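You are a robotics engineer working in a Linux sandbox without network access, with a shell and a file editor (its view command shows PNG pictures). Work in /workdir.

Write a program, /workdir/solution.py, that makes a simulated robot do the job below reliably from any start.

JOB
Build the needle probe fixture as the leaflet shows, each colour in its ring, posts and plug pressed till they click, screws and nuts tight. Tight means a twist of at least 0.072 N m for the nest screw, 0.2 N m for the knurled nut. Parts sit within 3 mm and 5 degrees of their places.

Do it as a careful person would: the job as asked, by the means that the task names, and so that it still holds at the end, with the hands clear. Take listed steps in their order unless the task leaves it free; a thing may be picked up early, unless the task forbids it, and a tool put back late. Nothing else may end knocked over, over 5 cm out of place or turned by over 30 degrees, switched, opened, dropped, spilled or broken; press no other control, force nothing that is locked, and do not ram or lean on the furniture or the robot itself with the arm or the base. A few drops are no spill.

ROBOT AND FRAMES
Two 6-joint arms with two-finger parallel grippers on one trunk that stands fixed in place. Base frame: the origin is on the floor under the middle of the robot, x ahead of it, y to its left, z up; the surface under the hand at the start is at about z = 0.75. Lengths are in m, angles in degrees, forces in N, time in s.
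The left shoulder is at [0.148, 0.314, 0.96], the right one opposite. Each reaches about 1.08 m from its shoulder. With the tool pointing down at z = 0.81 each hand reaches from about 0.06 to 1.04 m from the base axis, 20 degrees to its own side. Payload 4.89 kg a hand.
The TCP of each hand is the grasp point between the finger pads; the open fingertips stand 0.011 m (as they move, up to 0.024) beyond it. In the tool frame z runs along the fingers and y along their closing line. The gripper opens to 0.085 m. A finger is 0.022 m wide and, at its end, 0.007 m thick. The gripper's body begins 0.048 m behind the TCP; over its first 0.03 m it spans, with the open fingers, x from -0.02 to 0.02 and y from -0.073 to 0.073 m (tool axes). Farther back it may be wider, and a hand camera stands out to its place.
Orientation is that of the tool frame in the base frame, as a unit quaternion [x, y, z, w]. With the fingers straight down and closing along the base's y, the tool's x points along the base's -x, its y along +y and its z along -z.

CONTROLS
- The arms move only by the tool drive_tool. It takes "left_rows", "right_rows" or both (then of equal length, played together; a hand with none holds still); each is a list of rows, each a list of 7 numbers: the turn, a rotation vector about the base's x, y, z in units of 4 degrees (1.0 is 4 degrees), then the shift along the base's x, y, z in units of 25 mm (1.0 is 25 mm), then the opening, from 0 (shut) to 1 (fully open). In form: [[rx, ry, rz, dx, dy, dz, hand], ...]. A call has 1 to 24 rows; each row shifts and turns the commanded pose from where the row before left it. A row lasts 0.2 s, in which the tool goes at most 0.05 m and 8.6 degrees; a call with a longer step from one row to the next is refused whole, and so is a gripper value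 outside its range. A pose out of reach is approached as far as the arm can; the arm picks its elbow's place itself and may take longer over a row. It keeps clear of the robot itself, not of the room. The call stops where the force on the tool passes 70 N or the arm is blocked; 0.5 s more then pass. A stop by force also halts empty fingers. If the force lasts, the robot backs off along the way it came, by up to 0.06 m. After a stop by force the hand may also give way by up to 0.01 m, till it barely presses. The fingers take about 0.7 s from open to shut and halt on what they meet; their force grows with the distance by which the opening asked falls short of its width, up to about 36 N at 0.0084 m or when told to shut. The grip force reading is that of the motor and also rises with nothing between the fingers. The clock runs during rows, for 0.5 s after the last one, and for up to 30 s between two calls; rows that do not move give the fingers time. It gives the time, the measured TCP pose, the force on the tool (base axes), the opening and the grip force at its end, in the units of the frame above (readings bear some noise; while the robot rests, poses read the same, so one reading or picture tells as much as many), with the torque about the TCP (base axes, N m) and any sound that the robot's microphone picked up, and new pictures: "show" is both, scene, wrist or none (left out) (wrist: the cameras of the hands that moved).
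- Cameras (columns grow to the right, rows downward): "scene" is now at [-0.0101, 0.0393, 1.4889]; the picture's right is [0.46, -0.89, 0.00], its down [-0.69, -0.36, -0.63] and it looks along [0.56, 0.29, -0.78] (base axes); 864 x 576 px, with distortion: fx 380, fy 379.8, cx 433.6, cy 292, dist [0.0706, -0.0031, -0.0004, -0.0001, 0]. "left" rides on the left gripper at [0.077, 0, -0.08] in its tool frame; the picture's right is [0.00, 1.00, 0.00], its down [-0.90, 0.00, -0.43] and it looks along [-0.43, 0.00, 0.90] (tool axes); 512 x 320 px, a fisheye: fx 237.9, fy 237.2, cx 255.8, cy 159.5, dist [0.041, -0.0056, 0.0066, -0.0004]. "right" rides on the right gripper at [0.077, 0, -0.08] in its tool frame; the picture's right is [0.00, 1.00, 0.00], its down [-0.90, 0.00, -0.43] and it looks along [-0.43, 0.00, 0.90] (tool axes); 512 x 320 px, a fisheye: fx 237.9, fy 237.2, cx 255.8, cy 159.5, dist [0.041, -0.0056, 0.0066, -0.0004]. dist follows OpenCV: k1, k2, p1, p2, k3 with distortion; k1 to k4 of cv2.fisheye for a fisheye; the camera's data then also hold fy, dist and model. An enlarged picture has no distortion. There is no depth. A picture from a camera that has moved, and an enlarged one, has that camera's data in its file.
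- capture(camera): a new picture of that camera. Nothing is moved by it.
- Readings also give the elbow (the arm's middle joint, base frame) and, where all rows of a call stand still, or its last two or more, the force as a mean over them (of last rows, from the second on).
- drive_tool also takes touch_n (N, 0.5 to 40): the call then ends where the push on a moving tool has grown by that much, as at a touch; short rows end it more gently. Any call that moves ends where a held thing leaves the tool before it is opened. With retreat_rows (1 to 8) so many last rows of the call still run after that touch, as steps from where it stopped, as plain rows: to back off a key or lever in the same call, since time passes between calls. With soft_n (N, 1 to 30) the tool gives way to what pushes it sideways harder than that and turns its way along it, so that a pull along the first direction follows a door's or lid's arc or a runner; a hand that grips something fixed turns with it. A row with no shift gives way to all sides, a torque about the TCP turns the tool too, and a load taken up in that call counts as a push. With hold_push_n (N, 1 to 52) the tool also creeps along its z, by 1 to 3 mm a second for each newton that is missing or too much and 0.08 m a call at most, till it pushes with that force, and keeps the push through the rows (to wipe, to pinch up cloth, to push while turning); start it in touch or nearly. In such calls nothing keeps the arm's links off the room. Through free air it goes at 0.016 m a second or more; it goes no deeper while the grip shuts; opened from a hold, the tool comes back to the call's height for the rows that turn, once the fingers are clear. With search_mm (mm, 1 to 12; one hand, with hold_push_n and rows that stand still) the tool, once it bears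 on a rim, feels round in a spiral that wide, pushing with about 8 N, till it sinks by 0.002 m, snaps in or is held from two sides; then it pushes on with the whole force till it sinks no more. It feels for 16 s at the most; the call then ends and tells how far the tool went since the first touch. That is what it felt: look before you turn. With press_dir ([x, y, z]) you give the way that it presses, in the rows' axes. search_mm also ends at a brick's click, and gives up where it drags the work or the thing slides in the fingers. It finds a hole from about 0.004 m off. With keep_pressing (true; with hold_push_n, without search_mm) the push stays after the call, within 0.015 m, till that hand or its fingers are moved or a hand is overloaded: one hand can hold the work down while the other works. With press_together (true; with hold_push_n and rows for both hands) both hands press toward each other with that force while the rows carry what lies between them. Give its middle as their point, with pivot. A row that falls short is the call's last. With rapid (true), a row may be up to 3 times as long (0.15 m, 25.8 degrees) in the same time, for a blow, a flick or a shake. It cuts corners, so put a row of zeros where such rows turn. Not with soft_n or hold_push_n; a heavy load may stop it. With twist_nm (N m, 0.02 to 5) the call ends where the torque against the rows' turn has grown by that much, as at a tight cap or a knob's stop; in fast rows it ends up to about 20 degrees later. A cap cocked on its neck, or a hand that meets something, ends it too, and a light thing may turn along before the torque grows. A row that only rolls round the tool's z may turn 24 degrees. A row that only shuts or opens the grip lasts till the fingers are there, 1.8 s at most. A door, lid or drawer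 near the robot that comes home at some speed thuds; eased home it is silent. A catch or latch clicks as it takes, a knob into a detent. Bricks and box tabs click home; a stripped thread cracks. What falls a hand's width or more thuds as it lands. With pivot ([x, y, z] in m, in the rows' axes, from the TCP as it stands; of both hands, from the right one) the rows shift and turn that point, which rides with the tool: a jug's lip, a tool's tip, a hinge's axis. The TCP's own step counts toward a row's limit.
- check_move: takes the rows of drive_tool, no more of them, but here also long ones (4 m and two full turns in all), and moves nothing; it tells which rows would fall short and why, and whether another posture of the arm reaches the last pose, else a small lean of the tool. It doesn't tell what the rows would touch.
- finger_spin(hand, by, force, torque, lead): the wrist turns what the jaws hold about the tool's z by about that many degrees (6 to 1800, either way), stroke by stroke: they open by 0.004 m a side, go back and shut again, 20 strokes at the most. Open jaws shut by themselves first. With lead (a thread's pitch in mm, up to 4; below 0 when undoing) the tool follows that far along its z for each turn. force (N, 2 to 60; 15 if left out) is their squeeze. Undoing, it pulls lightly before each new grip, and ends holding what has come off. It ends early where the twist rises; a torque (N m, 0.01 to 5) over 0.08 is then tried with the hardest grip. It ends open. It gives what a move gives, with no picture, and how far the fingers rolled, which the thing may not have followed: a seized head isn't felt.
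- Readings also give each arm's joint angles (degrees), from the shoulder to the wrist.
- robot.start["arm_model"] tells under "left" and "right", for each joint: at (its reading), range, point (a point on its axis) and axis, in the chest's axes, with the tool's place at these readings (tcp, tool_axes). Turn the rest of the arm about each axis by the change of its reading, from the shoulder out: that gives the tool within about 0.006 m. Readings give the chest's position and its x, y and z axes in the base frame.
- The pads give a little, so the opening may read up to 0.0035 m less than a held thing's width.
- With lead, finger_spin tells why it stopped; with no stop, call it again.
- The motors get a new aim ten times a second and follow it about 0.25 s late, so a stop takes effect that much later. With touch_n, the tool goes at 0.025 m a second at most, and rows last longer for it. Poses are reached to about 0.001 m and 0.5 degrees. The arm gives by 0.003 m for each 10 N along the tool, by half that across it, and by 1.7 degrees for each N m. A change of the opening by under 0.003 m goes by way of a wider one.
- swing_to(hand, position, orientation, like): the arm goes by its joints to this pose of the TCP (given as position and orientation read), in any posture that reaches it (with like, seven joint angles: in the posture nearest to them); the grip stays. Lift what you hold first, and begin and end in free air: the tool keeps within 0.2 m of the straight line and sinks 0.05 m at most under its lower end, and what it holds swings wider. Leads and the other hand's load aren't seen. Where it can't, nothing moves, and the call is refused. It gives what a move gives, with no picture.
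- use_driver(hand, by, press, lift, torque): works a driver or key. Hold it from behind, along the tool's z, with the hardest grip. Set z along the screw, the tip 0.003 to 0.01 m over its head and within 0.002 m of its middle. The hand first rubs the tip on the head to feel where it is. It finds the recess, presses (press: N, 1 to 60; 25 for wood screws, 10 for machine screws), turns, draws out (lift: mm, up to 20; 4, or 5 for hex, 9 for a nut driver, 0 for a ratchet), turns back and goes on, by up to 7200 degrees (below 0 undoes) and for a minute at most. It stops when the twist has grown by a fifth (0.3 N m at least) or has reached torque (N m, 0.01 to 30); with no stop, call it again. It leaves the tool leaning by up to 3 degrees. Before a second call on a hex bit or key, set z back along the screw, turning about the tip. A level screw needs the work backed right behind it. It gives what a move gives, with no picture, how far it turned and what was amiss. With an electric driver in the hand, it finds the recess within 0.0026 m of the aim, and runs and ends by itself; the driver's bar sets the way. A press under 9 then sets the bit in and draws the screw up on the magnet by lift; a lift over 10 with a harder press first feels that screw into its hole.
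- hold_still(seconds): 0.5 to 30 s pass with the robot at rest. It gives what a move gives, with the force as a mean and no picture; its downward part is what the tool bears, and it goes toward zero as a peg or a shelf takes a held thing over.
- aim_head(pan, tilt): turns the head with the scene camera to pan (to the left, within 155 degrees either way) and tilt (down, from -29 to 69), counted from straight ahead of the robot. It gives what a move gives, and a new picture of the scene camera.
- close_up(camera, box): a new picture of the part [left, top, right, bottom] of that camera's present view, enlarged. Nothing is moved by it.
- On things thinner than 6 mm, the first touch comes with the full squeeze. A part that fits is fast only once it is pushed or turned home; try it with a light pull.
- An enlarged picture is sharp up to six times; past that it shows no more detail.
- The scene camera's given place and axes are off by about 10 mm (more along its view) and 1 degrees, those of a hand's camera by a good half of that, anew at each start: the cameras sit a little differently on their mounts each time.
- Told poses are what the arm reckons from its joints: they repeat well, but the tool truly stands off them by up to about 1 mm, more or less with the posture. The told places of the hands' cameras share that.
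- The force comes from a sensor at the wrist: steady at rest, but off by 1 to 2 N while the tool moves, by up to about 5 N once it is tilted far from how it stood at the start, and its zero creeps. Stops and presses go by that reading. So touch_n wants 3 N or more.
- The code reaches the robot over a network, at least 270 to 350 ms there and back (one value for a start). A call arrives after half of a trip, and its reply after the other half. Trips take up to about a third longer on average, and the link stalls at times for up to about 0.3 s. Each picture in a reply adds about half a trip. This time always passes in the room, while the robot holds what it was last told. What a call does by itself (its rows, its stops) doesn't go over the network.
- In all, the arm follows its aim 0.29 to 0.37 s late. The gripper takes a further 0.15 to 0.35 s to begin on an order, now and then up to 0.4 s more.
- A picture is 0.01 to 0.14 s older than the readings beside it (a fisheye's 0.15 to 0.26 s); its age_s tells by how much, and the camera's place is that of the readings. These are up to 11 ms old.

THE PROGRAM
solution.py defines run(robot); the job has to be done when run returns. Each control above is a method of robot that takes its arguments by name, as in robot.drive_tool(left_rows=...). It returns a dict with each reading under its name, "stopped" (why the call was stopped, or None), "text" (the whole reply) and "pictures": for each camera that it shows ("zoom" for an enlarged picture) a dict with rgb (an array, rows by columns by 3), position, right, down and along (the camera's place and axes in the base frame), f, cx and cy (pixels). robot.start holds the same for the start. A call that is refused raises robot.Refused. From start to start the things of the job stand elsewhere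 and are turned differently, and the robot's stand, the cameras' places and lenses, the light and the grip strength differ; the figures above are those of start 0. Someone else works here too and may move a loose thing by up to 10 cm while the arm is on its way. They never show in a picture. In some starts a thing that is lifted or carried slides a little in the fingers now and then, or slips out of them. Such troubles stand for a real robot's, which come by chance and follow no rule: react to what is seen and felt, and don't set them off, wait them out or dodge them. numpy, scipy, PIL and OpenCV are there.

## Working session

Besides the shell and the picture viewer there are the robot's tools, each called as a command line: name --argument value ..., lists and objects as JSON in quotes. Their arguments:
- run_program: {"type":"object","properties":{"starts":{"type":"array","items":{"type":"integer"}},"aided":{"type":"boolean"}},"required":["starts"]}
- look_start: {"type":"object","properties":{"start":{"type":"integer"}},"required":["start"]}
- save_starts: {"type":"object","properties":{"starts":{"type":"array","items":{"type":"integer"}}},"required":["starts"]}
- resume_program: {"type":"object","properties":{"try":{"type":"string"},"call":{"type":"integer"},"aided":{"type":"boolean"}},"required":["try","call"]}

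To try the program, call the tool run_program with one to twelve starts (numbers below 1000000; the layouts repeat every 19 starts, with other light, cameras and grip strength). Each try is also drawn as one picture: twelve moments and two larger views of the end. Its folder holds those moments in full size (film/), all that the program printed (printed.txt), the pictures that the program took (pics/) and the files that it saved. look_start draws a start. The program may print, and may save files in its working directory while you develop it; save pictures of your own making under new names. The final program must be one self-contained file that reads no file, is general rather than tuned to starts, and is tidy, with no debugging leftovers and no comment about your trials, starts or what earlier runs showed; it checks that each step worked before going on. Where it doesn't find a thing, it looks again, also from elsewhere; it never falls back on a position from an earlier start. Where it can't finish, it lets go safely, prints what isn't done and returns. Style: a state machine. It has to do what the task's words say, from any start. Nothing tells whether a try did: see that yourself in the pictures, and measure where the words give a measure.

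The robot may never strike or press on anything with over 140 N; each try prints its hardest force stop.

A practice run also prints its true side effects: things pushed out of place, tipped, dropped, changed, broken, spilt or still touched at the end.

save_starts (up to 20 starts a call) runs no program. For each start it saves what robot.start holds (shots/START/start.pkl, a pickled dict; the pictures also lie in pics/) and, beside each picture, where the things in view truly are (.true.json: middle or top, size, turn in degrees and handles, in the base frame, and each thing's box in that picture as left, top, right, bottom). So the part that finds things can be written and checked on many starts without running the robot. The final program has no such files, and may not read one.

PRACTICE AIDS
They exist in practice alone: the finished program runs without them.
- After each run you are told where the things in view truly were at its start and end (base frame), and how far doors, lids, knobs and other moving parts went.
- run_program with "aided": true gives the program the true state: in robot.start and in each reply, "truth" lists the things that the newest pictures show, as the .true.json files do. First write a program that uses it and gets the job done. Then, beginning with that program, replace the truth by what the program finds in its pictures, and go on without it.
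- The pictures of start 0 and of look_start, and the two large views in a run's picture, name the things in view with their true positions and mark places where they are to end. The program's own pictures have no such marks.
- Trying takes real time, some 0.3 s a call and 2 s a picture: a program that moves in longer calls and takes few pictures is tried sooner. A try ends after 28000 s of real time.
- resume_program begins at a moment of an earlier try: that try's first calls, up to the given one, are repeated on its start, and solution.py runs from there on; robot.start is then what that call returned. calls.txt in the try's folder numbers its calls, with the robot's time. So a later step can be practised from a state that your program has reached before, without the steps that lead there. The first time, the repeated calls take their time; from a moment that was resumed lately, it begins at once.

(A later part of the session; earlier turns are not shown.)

```bash
cd /workdir; cat src/d_vision.py
```

```text
# ---------------------------------------------------------------- vision

Sighting = namedtuple("Sighting", "quality pose")
STANDING = (5, 5, 0, 0, 0, 8)
FREE = (10, 10, 10, 15, 15, 15)
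FALLEN = (5, 5, 1.5, 8, 8, 10)
IN_PLACE = (0.4, 0.4, 3, 1, 1, 1)
# A way in which a part may have moved between the pads: the freedom of its fit, the angles and
# the shifts (level, up) that the fit starts from, and by how much it has to be the better one.
Slip = namedtuple("Slip", "freedom angles shifts margin", defaults=[0])
PART_SLIPS = [Slip((1, 0.5, 0.15, 0.5, 1, 0.5), [0], [(0, 0)]),
              Slip((0.15, 0.5, 5, 0.5, 1, 0.5), [0], [(0, -2), (0, -5), (0, -8), (0, -11)], 0.03),
              Slip((4, 0.5, 5, 1, 12, 1), [0, -12, 12, -24, 24], [(0, 0), (0, -4), (0, -8), (-4, -2), (4, -2)], 0.09)]
DRIVER_SLIPS = [Slip((4, 0.5, 4, 1, 5, 1), range(-36, 37, 3), [(0, 0), (0, -6), (-5, -2), (5, -2)])]
STANDING_SLIPS = [Slip((4, 0.5, 0, 1, 5, 0), range(-6, 7, 2), [(0, 0), (-2, 0), (2, 0), (-5, 0), (5, 0)])]
EDGE_BINS = 8
CELL = 4.0
WOOD = np.array([1.135, 1.0, 0.845])


def ramp(value, zero, one):
    return np.clip((value - zero) / (one - zero), 0, 1)


def colour_maps(rgb):
    """How well each pixel fits each named colour, from 0 to 1."""
    smooth = cv2.GaussianBlur(rgb.astype(np.float32) / 255, (0, 0), 0.8)
    hue, strength, value = cv2.split(cv2.cvtColor(smooth, cv2.COLOR_RGB2HSV))

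    def tint(middle, spread, weak, strong):
        near = ramp(np.abs(wrap(hue - middle)), spread + 6, spread)
        return near * ramp(strength, weak, strong) * ramp(value, 0.12, 0.22)

    warmth = (smooth[..., 0] - smooth[..., 2]) / (value + 0.05)
    steel = ramp(warmth, 0.22, 0.08) * ramp(strength * value, 0.42, 0.32)
    return {"red": tint(357, 14, 0.3, 0.5), "orange": tint(26, 9, 0.48, 0.62),
            "brass": np.maximum(tint(47, 12, 0.38, 0.52), tint(66, 20, 0.14, 0.24)),
            "yellow": tint(53, 9, 0.42, 0.58),
            "green": tint(135, 30, 0.25, 0.4), "blue": tint(220, 15, 0.35, 0.55),
            "black": ramp(value, 0.5, 0.36) * ramp(strength * value, 0.2, 0.12),
            "steel": steel, "pale": steel * ramp(value, 0.3, 0.42),
            "white": np.maximum(steel, ramp(strength, 0.3, 0.18)) * ramp(value, 0.33, 0.46),
            "wood": tint(42, 20, 0.0, 0.2) * ramp(strength, 0.66, 0.56) * ramp(value, 0.3, 0.4)
                    + ramp(smooth[..., :2].min(2), 0.96, 0.99) * ramp(strength, 0.03, 0.06)}


def white_balance(pictures):
    """Gains for red, green and blue that take out the colour cast; most of what is seen is the table's wood."""
    pixels = np.vstack([picture.rgb[::8, ::8].reshape(-1, 3) for picture in pictures]) + 1.0
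    gains = WOOD / np.median(pixels / pixels[:, 1:2], axis=0)
    return np.clip(gains / gains.min(), 1, 1.25)


def edge_strength(across, along):
    """From 0 to 1, given the squared colour slopes across and along a supposed edge."""
    return across / (across + 40.0) * (across / (across + along + 1e-6)) ** 3


class Picture:
    """An enlarged picture from the hand's camera."""

    def __init__(self, data, gripper, mount_error, gains):
        self.rgb = np.asarray(data["rgb"], np.uint8)
        self.size = np.array(self.rgb.shape[1::-1])
        self.focal, self.centre = data["f"], np.array([data["cx"], data["cy"]])
        self.told = told_camera(data)
        self.gripper = gripper
        self.correct(mount_error)
        self.balance(gains)

    def balance(self, gains):
        self.colours = colour_maps(np.minimum(self.rgb * gains, 255))

    def correct(self, mount_error):
        self.camera = self.told @ mount_error
        self.eye = self.camera[:3, 3]

    def project(self, points):
        local = (points - self.eye) @ self.camera[:3, :3]
        return local[..., :2] / np.maximum(local[..., 2:], 1.0) * self.focal + self.centre

    def scale(self, point):
        """Pixels to the mm."""
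        return self.focal / max((point - self.eye) @ self.camera[:3, 2], 50.0)

    def contains(self, pixels):
        return ((pixels > 2) & (pixels < self.size - 3)).all(-1)

    def cells(self, pixels):
        whole = np.clip(np.rint(pixels), 0, self.size - 1).astype(int)
        return whole[..., 1], whole[..., 0]

    def shows(self, points, screens=(), grow=-0.1):
        """Which points are in the picture and behind neither the gripper nor a (shape, pose)."""
        seen = self.contains(self.project(points))
        for shape, frame in (self.gripper, *screens):
            back = inverse(frame)
            seen[seen] = ~shape.hides(apply(back, points[seen]), apply(back, self.eye), grow)
        return seen

    def colour_at(self, name, points, outside=0.0):
        pixels = self.project(points)
        return np.where(self.contains(pixels), self.colours[name][self.cells(pixels)], outside)

    def slope(self, blur):
        return self.slope_at(round(2 * np.log2(max(blur / 0.7, 1))))

    @lru_cache(maxsize=12)
    def slope_at(self, level):
        blur = 0.7 * 2 ** (level / 2)
        smooth = cv2.GaussianBlur(self.rgb.astype(np.float32), (0, 0), blur)
        gain = np.hypot(blur, 1.0) / np.hypot(0.7, 1.0) / 8
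        return [cv2.Sobel(smooth, -1, dx, 1 - dx, scale=gain) for dx in (1, 0)]

    @lru_cache(maxsize=2)
    def edge_map(self, slack):
        """Edge strength by direction, spread over so many pixels."""
        dx, dy = self.slope(slack / 3)
        xx, xy, yy = (dx * dx).sum(2), (dx * dy).sum(2), (dy * dy).sum(2)
        disc = cv2.getStructuringElement(cv2.MORPH_ELLIPSE, (2 * slack - 1,) * 2)
        maps = []
        for c, s, _ in compass(2 * EDGE_BINS)[:EDGE_BINS].tolist():
            across = np.maximum(c * c * xx + 2 * c * s * xy + s * s * yy, 0)
            spread = cv2.dilate(edge_strength(across / 3, (xx + yy - across) / 3), disc)
            maps.append(cv2.GaussianBlur(spread, (0, 0), slack / 2))
        return np.array(maps)

    def specks(self, screens):
        """How much each pixel stands out from what is round it, away from the edges of the known things."""
        scale = self.focal * -self.camera[2, 2] / (self.eye[2] - TABLE)
        plain = cv2.medianBlur(self.rgb, int(17 * scale) | 1)
        odd = ramp(np.abs(np.sqrt(self.rgb / 255) - np.sqrt(plain / 255)).max(2), 0.045, 0.16)
        for screen in screens:
            pixels = self.outline(*screen)[1]
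            for pixel in np.rint(pixels[self.contains(pixels)]).astype(int).tolist():
                cv2.circle(odd, pixel, round(2.5 * scale), 0, -1)
        return cv2.GaussianBlur(odd, (0, 0), 3 * scale) - cv2.GaussianBlur(odd, (0, 0), 9 * scale)

    def outline(self, shape, frame):
        """The shape's edges as points in the base frame, their pixels and their normals there."""
        points, tangents = shape.outline(apply(inverse(frame), self.eye))
        world = apply(frame, points)
        pixels = self.project(world)
        along = unit(self.project(apply(frame, points + 0.1 * tangents)) - pixels)
        return world, pixels, along[:, ::-1] * (-1, 1)

    def find_edges(self, pixels, normals, doubt):
        """For each pixel, how far along its normal the picture has an edge, and how surely."""
        pitch = max(0.5, doubt / 4)
        offsets = np.arange(-12, 13) * pitch
        grid = (pixels[:, None] + normals[:, None] * offsets[:, None]).astype(np.float32)
        dx, dy = (cv2.remap(part, grid, None, cv2.INTER_LINEAR) for part in self.slope(doubt / 3))
        nx, ny = normals[:, 0, None, None], normals[:, 1, None, None]
        across, along = ((dx * nx + dy * ny) ** 2).sum(2), ((dy * nx - dx * ny) ** 2).sum(2)
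        size = np.sqrt(across)
        before, here, after = size[:, :-2], size[:, 1:-1], size[:, 2:]
        peak = (here >= before) & (here > after)
        bend = np.minimum(before - 2 * here + after, -1e-6)
        offsets = offsets[1:-1] + peak * pitch * (before - after) / (2 * bend)
        sure = peak * edge_strength(across, along)[:, 1:-1] * np.exp(-0.5 * (offsets / doubt) ** 2)
        share = sure ** 2 * here
        return (share * offsets).sum(1) / (share.sum(1) + 1e-9), sure.max(1)

    def match(self, kind, frame, doubt, screens=()):
        """Visible edge points, the ways in which they'd move to the picture's edges, how far, how surely."""
        world, pixels, normals = self.outline(kind.shape, frame)
        seen = self.shows(world, screens)
        if not seen.any():
            return np.zeros((0, 3)), np.zeros((0, 3)), np.zeros(0), np.zeros(0)
        world, pixels, normals = world[seen], pixels[seen], normals[seen]
        offsets, sure = self.find_edges(pixels, normals, max(1.0, doubt * self.scale(kind.centre(frame))))
        inward = -(normals * (pixels - self.centre)).sum(1) / self.focal
        ways = np.c_[normals, inward] @ self.camera[:3, :3].T
        return world, ways, offsets * ((world - self.eye) @ self.camera[:3, 2]) / self.focal, sure


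def told_camera(data):
    axes = Rotation.from_matrix(np.c_[data["right"], data["down"], data["along"]]).as_matrix()
    return pose(1000 * np.asarray(data["position"]), axes)


def fit(pictures, kind, guess, freedom, doubt, screens=(), axes=np.eye(3)):
    """Draws a pose onto the pictures' edges.

    'freedom' is how far the guess may be off along and about the axes; 'doubt' is how far
    from the outline the edges are sought at first.
    """
    centre = kind.centre(guess)
    spread = np.kron(np.eye(2), axes) * np.array(freedom, float)
    change, frame = np.zeros(6), guess
    for reach in np.geomspace(doubt, 0.15, 12):
        normal, pull = np.eye(6), -change
        for picture in pictures:
            world, ways, gaps, sure = picture.match(kind, frame, reach, screens)
            rows = np.c_[ways, np.radians(np.cross(world - kind.centre(frame), ways))] @ spread
            weights = sure * (3000.0 if kind.flat else 500.0) / max(len(sure), 30)
            normal = normal + rows.T @ (rows * weights[:, None])
            pull = pull + rows.T @ (gaps * weights)
        change = change + np.linalg.solve(normal, pull)
        move = spread @ change
        frame = shifted(turned(guess, move[3:], centre), move[:3])
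    return frame


def edge_quality(picture, kind, frame, screens=(), share=0.7):
    """From 0 to 1: how well the picture has the kind's edges at this pose; 'share' of them should be in view."""
    sure = picture.match(kind, frame, 0.3, screens)[3]
    return float(sure.sum() / max(len(sure), share * len(picture.outline(kind.shape, frame)[0])))


def colour_share(picture, kind, frame, screens):
    """From 0 to 1: how well the picture has the kind's colours at this pose."""
    spots = apply(frame, kind.shape.spots)
    seen = picture.shows(spots, screens)
    fits = np.array([picture.colour_at(name, spot) for name, spot in zip(kind.colours(frame), spots)])
    return float(fits[seen].sum() / max(seen.sum(), 1))


def quality(picture, kind, frame, screens=()):
    """From 0 to 1: how well the picture shows the kind at this pose, and not the other way round."""
    share = colour_share(picture, kind, frame, screens)
    if kind in (BOARD, BRIDGE) and colour_share(picture, kind, frame @ pose(yaw=180), screens) > share + 0.1:
        return 0.0
    return edge_quality(picture, kind, frame, screens) * float(ramp(share, 0.15, 0.7))


def coloured_places(picture, kind, attitude, places):
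    """The places at which the kind's colours fit in that attitude, and how well."""
    spots = apply(attitude, kind.shape.spots)
    missed = np.zeros(len(places))
    for name, spot in zip(kind.colours(attitude), spots):
        missed = missed + 1 - picture.colour_at(name, places + spot, outside=0.5)
        keep = missed < 0.5 * len(spots)
        places, missed = places[keep], missed[keep]
    return places, 1 - missed / len(spots)


def likely_places(picture, kind, attitude, places):
    """A finer grid round those places at which the kind's main colour is about, and the scale there."""
    anchors = places + apply(attitude, kind.anchor)
    pixels = picture.project(anchors)
    inside = picture.contains(pixels)
    if not inside.any():
        return places[inside], 1.0
    scale = picture.scale(anchors[inside].mean(0))
    window = np.ones((1 + 2 * round((CELL / 2 + min(kind.radius / 6, 12)) * scale),) * 2, np.uint8)
    about = cv2.dilate(picture.colours[kind.shape.colours[0]], window)[picture.cells(pixels)] > 0.5
    parts = round(CELL / kind.grid)
    finer = [(x, y, 0) for x, y in product(((np.arange(parts) + 0.5) / parts - 0.5) * CELL, repeat=2)]
    return (places[inside & about, None] + finer).reshape(-1, 3), scale


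def edge_scores(picture, edges, outline, places, count):
    """The mean edge strength at so many of an outline's points, if it is moved by each of the places."""
    world, _, normals = (part[np.linspace(0, len(part) - 1, count).astype(int)] for part in outline)
    bins = np.rint(np.arctan2(normals[:, 1], normals[:, 0]) / np.pi * EDGE_BINS).astype(int) % EDGE_BINS
    pixels = picture.project(places[:, None] + world)
    return np.where(picture.contains(pixels), edges[(bins, *picture.cells(pixels))], 0.2).mean(1)


def guesses(picture, kind, attitudes, places):
    """Rough sightings from trying each of some equally high attitudes at each place."""
    places, scale = likely_places(picture, kind, attitudes[0], places)
    found = []
    for attitude in attitudes if len(places) else ():
        fitting, colour = coloured_places(picture, kind, attitude, places)
        edges = picture.edge_map(max(1, round(kind.grid * scale * 0.7)))
        tiles = np.floor(fitting[:, :2] / max(25, kind.radius)) @ (1, 1000)
        for tile in np.unique(tiles):
            here = np.flatnonzero(tiles == tile)
            middle = fitting[here].mean(0)
            outline = picture.outline(kind.shape, shifted(attitude, middle))
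            for count in (14, 70):
                scores = edge_scores(picture, edges, outline, fitting[here] - middle, count) * (0.5 + colour[here])
                here = here[np.argsort(-scores)[:20]]
            found.append(Sighting(scores.max(), shifted(attitude, fitting[here[0]])))
    return found


def best_first(sightings):
    return sorted(sightings, key=lambda sighting: -sighting.quality)


def detect(picture, kind, places, screens=(), fallen=False):
    """Sightings of a kind that stands, or if fallen also lies, near one of the places; best first."""
    found = []
    for axes in kind.rests * fallen or [np.eye(3)]:
        tried = []
        for guess in best_first(guesses(picture, kind, kind.attitudes(axes), places)):
            spots = apply(guess.pose, kind.shape.spots)
            known = any(np.abs(spots - other).max() < 3 * kind.grid + kind.radius / 10 for other in tried)
            if known or picture.shows(spots, screens).mean() < 0.3:
                continue
            tried.append(spots)
            freedom = FREE if kind.flat else STANDING if tilt_of(guess.pose) < 1 else FALLEN
            found.append(sight(picture, kind, guess.pose, freedom, kind.grid, screens))
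            if len(tried) == 4:
                break
    return best_first(found)


def sight(picture, kind, guess, freedom, doubt, screens):
    frame = fit([picture], kind, guess, freedom, doubt, screens)
    return Sighting(quality(picture, kind, frame, screens), frame)


def borrowed(picture, kind, frame, screens):
    """The share of an outline that runs along the edges of the other things."""
    world, pixels, normals = picture.outline(kind.shape, frame)
    scale, shared = picture.scale(kind.centre(frame)), np.zeros(len(world), bool)
    for screen in screens:
        _, other_pixels, other_normals = picture.outline(*screen)
        gaps = (other_pixels - pixels[:, None]) / scale
        shared |= ((np.linalg.norm(gaps, axis=2) < 2.5) & (np.abs((gaps * normals[:, None]).sum(2)) < 0.7)
                   & (np.abs(normals @ other_normals.T) > 0.95)).any(1)
    return float((shared & picture.shows(world, screens)).mean())


def confirm(pictures, kind, frame, screens):
    """A sighting as judged from all of the pictures that should show it; it counts less if only one does."""
    spots = apply(frame, kind.shape.spots)
    witnesses = [picture for picture in pictures if picture.shows(spots, screens).mean() > 0.6]

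    def judged(guess):
        marks = [quality(picture, kind, guess, screens) - borrowed(picture, kind, guess, screens) / 2
                 for picture in witnesses]
        return Sighting(sum(marks) / max(len(marks), 1.4), guess)

    if len(witnesses) < 2:
        return judged(frame)
    level, free = (judged(fit(witnesses, kind, frame, freedom, 2, screens)) for freedom in (STANDING, FREE))
    return level if tilt_of(level.pose) < 1 and level.quality > free.quality - 0.05 else free


def recognise(picture, kind, frame, screens):
    """The best sighting of a thing that should be about where it was."""
    freedom = FREE if kind.flat else STANDING
    return best_first(sight(picture, kind, shifted(frame, offset), freedom, 1.2 * kind.grid, screens)
                      for offset in (np.zeros(3), *(2.5 * compass(6))))[0]


def find_in_hand(picture, kind, expected, tool, slips):
    """The best sighting of a held part, which may have slipped between the pads."""
    across, pads = tool[:3, 1], apply(tool, PADS)
    axes = np.c_[unit(np.cross(across, UP)), across, UP]

    def judged(frame):
        risen = apply(frame @ inverse(expected), pads)[2] - pads[2]
        return Sighting(edge_quality(picture, kind, frame) - 0.04 * max(risen - 1, 0), frame)

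    def best(slip):
        starts = (shifted(turned(expected, across * angle, pads), axes @ (x, 0, z))
                  for angle, (x, z) in product(slip.angles, slip.shifts))
        return best_first(judged(fit([picture], kind, start, slip.freedom, 1.6, axes=axes)) for start in starts)[0]

    found = [best(slip) for slip in slips]
    DEV.say('    held', *[x for s in found for x in (s.quality, off(inverse(tool) @ s.pose, inverse(tool) @ expected)[[0, 1, 2, 4]])])  #dev
    return found[np.argmax([sighting.quality - slip.margin for sighting, slip in zip(found, slips)])]


def grid_around(point, radius, height):
    offsets = np.arange(-radius, radius + 1, CELL)
    return np.array([(point[0] + x, point[1] + y, height) for x, y in product(offsets, offsets)])


def calibrate(pictures, frames, plate_height):
    """The camera's mounting error and the base's pose, from the base as fitted in each picture."""
    marks = BASE.shape.points[::5]
    targets = [picture.project(apply(frame, marks)) for picture, frame in zip(pictures, frames)]

    def unpack(values):
        return (pose(values[:3], turn(values[3:6])),
                pose((values[6], values[7], plate_height - PLATE), yaw=values[8]))

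    def misses(values):
        mount_error, base = unpack(values)
        for picture in pictures:
            picture.correct(mount_error)
        return np.concatenate([(picture.project(apply(base, marks)) - target).ravel()
                               for picture, target in zip(pictures, targets)] + [values[3:6]])

    start = np.r_[np.zeros(6), frames[0][:2, 3], yaw_of(frames[0])]
    result = least_squares(misses, start, loss="soft_l1")
    return (*unpack(result.x), float(np.abs(misses(result.x)).mean()))
```

```bash
cd /workdir; ls -d runs/031* 2>/dev/null || ls -d */031* ; for d in $(ls -d */031_start*); do echo $d; grep -E "drive|stand" $d/notes.txt | cut -c1-170 | head -40; done
```

```text
runs/031_start107
runs/031_start225
runs/031_start306
runs/031_start9
runs/031_start107
242   in hand screwdriver 0.75 [-3.8  1.3  5.3 -0.5 -1.1  0.4] [102.9   1.3 145.8] [ -1.5   0.5 165.6]
253   in hand screwdriver 0.69 [ 1.6  0.9  0.1 -0.   0.3  0. ] [104.4   2.2 145.8] [ -1.1  -0.3 166.6]
265   stand True 1.03 33.50
265   in hand screwdriver 0.66 [-0.4 -0.1  0.4 -0.   0.2  0. ] [104.7   2.1 147. ] [ -2.2  -0.2 167.7]
280   stand True -0.22 32.00
280   in hand screwdriver 0.62 [ 6.  -1.7 -0.1  0.7  1.  -0. ] [  7.5   0.8 181.8] [  1.1  -0.6 166. ]
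294   stand True 0.33 32.00
294   in hand screwdriver 0.63 [ 6.   0.7 -0.1 -0.3  2.2  0. ] [  7.2   1.3 181.9] [  0.9  -0.9 166.1]
307   stand True 0.31 32.00
307   in hand screwdriver 0.60 [ 6.2  0.3 -0.1 -0.2  2.1  0. ] [  6.7   1.  181.8] [  0.8  -0.8 166. ]
320   stand True 0.23 32.00
320   in hand screwdriver 0.59 [ 3.   0.7 -0.  -0.3  1.   0. ] [  4.7   0.9 182. ] [  0.9  -0.5 166. ]
324 put back screwdriver
333   stand True 0.06 32.00
333   in hand screwdriver 0.59 [ 0.4 -0.2  0.  -0.1  0.4  0. ] [  3.4   1.  182. ] [  1.   -0.7 166. ]
349   stand True -0.11 32.00
349   in hand screwdriver 0.63 [-18.6  -1.4  14.1   0.3  -7.6  -0.3] [ 87.3   0.4 154.8] [ -1.5  -0.8 164. ]
363   stand True 1.28 32.00
363   in hand screwdriver 0.69 [ 0.1  0.   0.   0.   0.7 -0. ] [106.5   0.7 142.9] [ -4.8  -0.4 165.6]
386   driver 0.55 [ 1.3  3.3  0.  -0.   0.  -1.1]
408 GRASP screwdriver Dropped() [805.7 316.  877.1]
456 found screwdriver 1 [771.7 249.9 764.6] 87.01
492   in hand screwdriver 0.66 [-6.   4.1 11.7 -0.8 -4.2  1.2] [134.8   4.1 118.9] [ -3.3  -0.5 169.6]
504   in hand screwdriver 0.65 [-0.6 -1.6  3.1  0.5 -0.3 -0.7] [134.2   2.5 122. ] [ -5.   -1.6 170.9]
515   stand True 1.62 32.00
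515   in hand screwdriver 0.69 [-0.4 -0.6  0.7  0.   1.1 -0. ] [135.2   1.9 123.6] [ -9.2  -1.8 172.6]
531   stand True 0.35 32.00
531   in hand screwdriver 0.66 [21.6  1.3 -1.5 -0.2  6.1  0. ] [ 25.    2.7 187.7] [ -4.4  -1.4 173.5]
544   stand True 0.32 32.00
544   in hand screwdriver 0.57 [ 0.3  0.3  0.1  0.1  0.1 -0. ] [  3.6   1.9 190. ] [ -3.9  -1.2 174. ]
557   stand True 0.06 32.00
557   in hand screwdriver 0.58 [ 0.5  0.3 -0.   0.   0.4 -0. ] [  3.5   2.1 190. ] [ -3.6  -1.3 174. ]
570   stand True -0.16 32.00
570   in hand screwdriver 0.60 [ 0.3 -0.1 -0.  -0.2  0.3  0. ] [  3.3   2.1 189.9] [ -3.4  -1.4 173.9]
574 put back screwdriver
583   stand True -0.20 32.00
583   in hand screwdriver 0.59 [-0.1  0.4 -0.1 -0.1  0.2  0. ] [  2.2   2.2 189.6] [ -3.4  -1.3 173.6]
600   stand True 0.09 32.00
600   in hand screwdriver 0.61 [-12.7  -1.2  17.9   0.1  -7.   -0.1] [126.7   0.8 126.5] [ -5.7  -1.6 168.1]
614   stand True 1.40 32.00
runs/031_start225
245   in hand screwdriver 0.68 [-2.4  0.5  5.4 -0.1 -1.4  0.2] [138.4   0.5 109.6] [ -1.9   0.1 167. ]
258   in hand screwdriver 0.67 [ 0.9  1.3 -0.3 -0.2  0.1  0.3] [139.2   1.8 109.3] [ -1.5  -0.1 167.6]
270   stand True 1.71 33.70
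270   in hand screwdriver 0.62 [ 0.   0.5 -0.6 -0.   1.5  0.1] [140.7   2.3 109.6] [ -5.5  -0.4 168.9]
287   stand True 0.57 31.80
287   in hand screwdriver 0.61 [-1.1 -0.8 -0.9  0.4 -2.8 -0. ] [  1.9   1.2 182. ] [  2.5  -0.7 166. ]
354   drive  836.00 [-1.4 -1.5  8.4] -118.41 [-0.4  0.4  0. ] -11.30 -129.70 31.80
411   drive the twist has grown 638.00 [-1.3 -0.6  1.4] 128.56 [ 1.2  0.6 -0. ] -11.60 118.00 31.80
431   drive the twist has grown 2.00 [ 0.2 -1.7  1.5] -67.41 [-1.   0.2  0. ] -11.40 -78.90 31.80
452   drive the twist has grown 2.00 [ 0.6 -2.   1.5] -78.30 [-1.1  0.3  0. ] -11.90 -89.90 31.80
474   drive the twist has grown 2.00 [ 0.6 -1.8  1.4] -88.06 [-0.9  0.6  0. ] -11.50 -99.40 31.80
492   drive the twist has grown 2.00 [1.2 0.5 1.5] -8.15 [-0.4 -1.   0. ] -11.50 -19.80 31.80
507   drive the twist has grown 2.00 [ 1.7 -0.4  1.2] -19.45 [-0.5 -0.5  0. ] -11.60 -30.90 31.80
520   stand True 0.34 31.80
520   in hand screwdriver 0.63 [ 0.6 -0.6  0.1  0.2  0.5 -0. ] [  2.6   0.6 182.4] [  1.6  -0.7 166.4]
540   drive the twist has grown 2.00 [ 1.5 -0.   0.8] -26.13 [-0.6 -0.7  0. ] -11.20 -37.60 32.60
556   drive the twist has grown 2.00 [ 2.4 -0.2  0.4] -36.98 [-1.  -0.5  0. ] -11.10 -48.70 32.90
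569   stand True -0.57 32.90
569   in hand screwdriver 0.61 [ 1.5 -1.1 -0.   0.4  0.6 -0. ] [  4.1  -0.5 181.8] [  1.2  -0.8 165.8]
583   stand True -0.13 32.90
583   in hand screwdriver 0.61 [-0.   0.1  0.   0.1  0.6 -0. ] [  1.7  -0.7 181.8] [  1.   -0.7 165.8]
655   drive the bit has found no recess 372.00 [-2.8  0.9  5.8] 90.81 [ 1.3  0.3 -0. ] -0.50 90.70 32.90
669   stand True -0.02 32.60
669   in hand screwdriver 0.61 [ 3.5  1.8 -0.2 -0.7  1.2 -0. ] [  5.2   1.1 181.6] [  1.1  -0.4 165.7]
683   stand True 0.51 32.60
683   in hand screwdriver 0.61 [ 0.1  0.6 -0.1 -0.   0.5 -0. ] [  2.4   0.6 181.8] [  1.5  -0.8 165.8]
746   drive  796.00 [-2.3 -2.   6.4] -126.87 [-0.6  0.6  0. ] -1.00 -127.80 32.60
780   drive the twist has grown 138.00 [ 1.3 -0.1  0.6] 33.35 [ 0.8 -1.4  0. ] -1.20 33.00 31.80
799   drive the twist has grown 2.00 [ 0.5 -1.9  0.5] -72.43 [-0.8 -0.4  0. ] -1.30 -73.30 31.80
800 put back screwdriver
812   stand True -0.48 31.80
812   in hand screwdriver 0.59 [ 0.3  0.6  0.  -0.2  0.2  0. ] [  2.7   1.2 181.3] [  1.2  -0.7 165.3]
830   stand True -0.03 31.80
830   in hand screwdriver 0.66 [-12.1   0.2  17.3  -0.1  -5.7   0.2] [125.6   0.1 121.5] [ -5.4  -0.6 163.9]
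844   stand True 0.85 31.80
844   in hand screwdriver 0.66 [-1.2 -0.2  0.7 -0.  -0.4  0. ] [136.7  -0.2 106.1] [ -7.   -0.6 163.6]
868   driver 0.61 [ 0.5  2.3  0.  -0.   0.  -1.3]
runs/031_start306
235   in hand screwdriver 0.72 [-0.9  1.7  2.8 -0.5 -0.2  0.6] [126.2   1.7 122.7] [  0.    0.3 165.3]
246   in hand screwdriver 0.67 [ 0.7 -0.1  0.   0.1  0.3 -0.1] [127.    1.6 122.8] [ -0.3   0.1 165.9]
258   stand True 1.74 33.50
258   in hand screwdriver 0.67 [-1.1  0.6  1.2 -0.1  0.5  0.1] [127.2   2.2 125.1] [ -3.4  -0.2 167.6]
274   stand True 0.36 31.90
274   in hand screwdriver 0.66 [20.6 -2.2 -0.7  0.5  4.8  0. ] [ 20.8   0.5 178.7] [  3.4  -0.6 164. ]
287   stand True 0.64 31.90
287   in hand screwdriver 0.62 [ 1.5 -0.4  0.1  0.1  0.4 -0. ] [  3.5  -0.1 179.8] [  4.1  -0.2 163.7]
300   stand True -0.00 31.90
300   in hand screwdriver 0.61 [ 0.9  0.2  0.2  0.   0.6 -0. ] [  3.2   0.1 179.7] [  4.2  -0.5 163.7]
313   stand True -0.12 31.90
313   in hand screwdriver 0.61 [ 0.5  0.1  0.2  0.2  0.2 -0. ] [  3.5   0.5 179.6] [  4.2  -0.5 163.6]
316 put back screwdriver
326   stand True -0.12 31.90
326   in hand screwdriver 0.59 [ 0.9  0.2  0.2  0.2  0.6 -0. ] [  3.    0.  179.8] [  3.9  -0.4 163.7]
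342   stand True 0.08 31.90
342   in hand screwdriver 0.67 [-2.7  0.9  3.3 -0.1  1.6  0.1] [124.8   0.6 122.9] [ -5.2  -0.5 164.2]
365   driver 0.62 [ 1.5  1.5  0.   0.  -0.  -1.1]
387   in hand screwdriver 0.71 [-0.4  2.2  1.7 -0.7 -0.3  0.7] [126.8   2.2 121.6] [  1.3   0.5 165. ]
398   in hand screwdriver 0.68 [ 0.6 -0.6  0.7  0.1  0.  -0.2] [127.4   1.5 122.3] [  1.1   0.5 165.9]
410   stand True 2.11 33.50
410   in hand screwdriver 0.69 [-0.7  0.9  0.1 -0.   0.6  0. ] [128.3   2.5 123.8] [ -1.3  -0.3 167.6]
426   stand True 0.84 31.90
426   in hand screwdriver 0.67 [22.1 -2.4 -1.   0.8  5.7  0. ] [ 23.6  -0.3 178.2] [  4.5  -0.5 163.9]
439   stand True 0.78 31.90
439   in hand screwdriver 0.62 [ 0.2  0.5  0.2 -0.2  0.1  0. ] [  2.2   0.4 179.8] [  5.1  -0.5 163.7]
508   drive  868.00 [-3.2 -2.7  6.9] -121.43 [-1.2  1.   0. ] -9.40 -131.30 31.90
553   drive the twist has grown 537.00 [-0.1 -3.3  0.4] -64.84 [-1.5 -0.4  0. ] -9.60 -74.80 31.90
599   drive the twist has grown 3.00 [-0.3 -2.3  0.3] -78.55 [-1.5 -0.7  0. ] -9.30 -88.60 31.90
612   stand True -0.64 31.90
612   in hand screwdriver 0.63 [ 1.4  0.9  0.3 -0.3  0.4  0. ] [  3.6   1.2 179.4] [  5.5  -0.4 163.4]
625   stand True -0.43 31.90
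625   in hand screwdriver 0.61 [-0.1  0.6  0.4 -0.1  0.4  0. ] [  2.1   1.1 179.5] [  5.1  -0.4 163.4]
693   drive  719.00 [-2.  -1.5  6.9] -123.95 [-0.7  0.8  0. ] -0.80 -124.70 31.90
754   drive the twist has grown 724.00 [1.4 0.4 0.1] 30.60 [ 0.4 -1.4  0. ] -0.40 30.20 31.90
774   drive the twist has grown 3.00 [ 0.4 -2.3 -0.1] -72.75 [-0.8  0.1  0. ] -0.30 -73.40 31.90
776 put back screwdriver
788   stand True -1.21 31.90
788   in hand screwdriver 0.61 [ 1.5  0.4  0.3 -0.1  0.4  0. ] [  3.6   1.5 178.6] [  5.3  -0.6 162.5]
804   stand True -0.38 31.90
runs/031_start9
239   in hand screwdriver 0.78 [ 0.5 -0.7 -0.1  0.1  0.2 -0.2] [141.2  -0.7 104.2] [ -0.5   0.2 166.5]
249   in hand screwdriver 0.80 [ 0.4 -0.2 -0.4  0.  -0.  -0. ] [141.6  -1.  103.7] [  0.1   0.3 166.6]
261   stand True 1.35 34.00
261   in hand screwdriver 0.62 [-1.   0.2  1.1 -0.   0.3  0. ] [141.7  -0.8 105.5] [ -2.2   0.6 167.6]
277   stand True 0.69 34.00
277   in hand screwdriver 0.67 [24.1  0.  -1.3  0.   6.9  0. ] [ 25.1  -0.1 179.9] [  2.7  -0.3 165.8]
291   stand True 0.84 34.00
291   in hand screwdriver 0.57 [-1.1 -0.2 -0.   0.1 -0.3  0. ] [  1.2  -0.8 181.8] [  3.1  -0.3 165.8]
357   drive  473.00 [-0.9  0.4  7.9] -123.64 [-0.5  0.2  0. ] -5.20 -134.20 34.00
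419   drive the twist has grown 838.00 [-0.1  1.1  0.8] -116.66 [-0.3  0.1  0. ] -5.50 -127.20 34.00
437   drive the twist has grown 3.00 [-0.6 -0.4  0.7] -39.62 [-0.2  0.2  0. ] -5.20 -49.90 34.00
450   stand True -0.38 34.00
450   in hand screwdriver 0.58 [-0.5  1.8  0.  -0.6 -0.1  0. ] [  0.7   1.  181.5] [  2.9  -0.5 165.4]
517   drive  818.00 [-0.1 -1.4  6.6] -127.90 [-0.3  0.5  0. ] 4.30 -128.60 34.00
573   drive the twist has grown 569.00 [1.5 0.6 0.7] 35.28 [ 0.3 -0.3  0. ] 4.80 34.80 34.00
592   drive the twist has grown 50.00 [ 1.6 -1.9  0.8] -68.24 [-0.9 -0.7  0. ] 4.60 -69.30 34.00
593 put back screwdriver
605   stand True -0.43 34.00
605   in hand screwdriver 0.59 [ 2.2  0.3  0.1 -0.1  0.7  0. ] [  2.9   1.3 181.1] [  3.   -0.6 165.1]
622   stand True 4.03 34.00
622   in hand screwdriver 0.48 [-12.7  -0.4  17.9  -0.2  -6.8   0.3] [129.5   2.2 124.1] [ -0.1   0.3 168.7]
635   stand True -0.70 34.00
635   in hand screwdriver 0.69 [-0.5  1.2  0.4 -0.2  0.4  0.4] [138.5   3.4 106.8] [ -2.6   0.8 165.6]
659   driver 0.74 [ 1.   1.6  0.  -0.  -0.  -0.4]
```

```bash
cd /workdir; cat dev/ed.py; cat dev/build.py; cat dev/cap.py dev/x0.py; ls dev
```

```text
import glob
def sub(old,new,count=1):
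    hits=[f for f in sorted(glob.glob('/workdir/src/*.py')) if old in open(f).read()]
    assert len(hits)==1,(hits,old[:80]); s=open(hits[0]).read(); assert count==0 or s.count(old)==count,(s.count(old),old[:80])
    open(hits[0],'w').write(s.replace(old,new))
def span(a,b,new):
    hits=[f for f in sorted(glob.glob('/workdir/src/*.py')) if a in open(f).read()]
    assert len(hits)==1,(hits,a); s=open(hits[0]).read(); i=s.index(a); j=s.index(b,i+1)
    open(hits[0],'w').write(s[:i]+new+s[j:])
"""build.py [final] [extra dev files...]"""
import sys,glob,re
src=''.join(open(f).read() for f in sorted(glob.glob('/workdir/src/[a-z]_*.py')))
a=sys.argv[1:]
if a and a[0]=='final': src=''.join(l for l in src.splitlines(True) if not l.rstrip().endswith('#dev')).rstrip()+'\n'
else: src+='\n'+open('/workdir/dev/devlib.py').read()+''.join('\n'+open(f'/workdir/dev/{f}').read() for f in a)
compile(src,'solution.py','exec'); open('/workdir/solution.py','w').write(src); print(len(src.splitlines()),'lines')
_snap=DEV.snap
def _cap(b,state):
    _snap(b,state)
    if time.time()-DEV.t0>CAP: raise SystemExit('time cap')
DEV.snap=_cap
CAP=2000
_choose=Builder.choose
Builder.choose=lambda b: State.END if UNTIL not in b.left else _choose(b)
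UNTIL=3
_res.py
bases.py
build.py
c1.py
cap.py
col1.py
collect.py
d1.py
d2.py
d3.py
devlib.py
drop.py
e1.py
ed.py
env.py
f1.py
f2.py
f3.py
g1.py
h1.py
ih2.py
ih3.py
inhand.py
lib0.py
lib1.py
m1.py
meas0.py
meas1.py
meas2.py
mont.py
n1.py
n2.py
n3.py
p1.py
p2.py
p3.py
p4.py
p5.py
p6.py
p7.py
rebuild.py
rect0.py
resume.py
s1.py
s2.py
see.py
show.py
skip.py
spoil.py
src_fingers
story.sh
strokes.py
surveys.py
t1.py
t2.py
t3.py
tr.sh
truth.py
tune.py
v1.py
v2.py
x0.py
x1.py
x2.py
x3.py
x4.py
```

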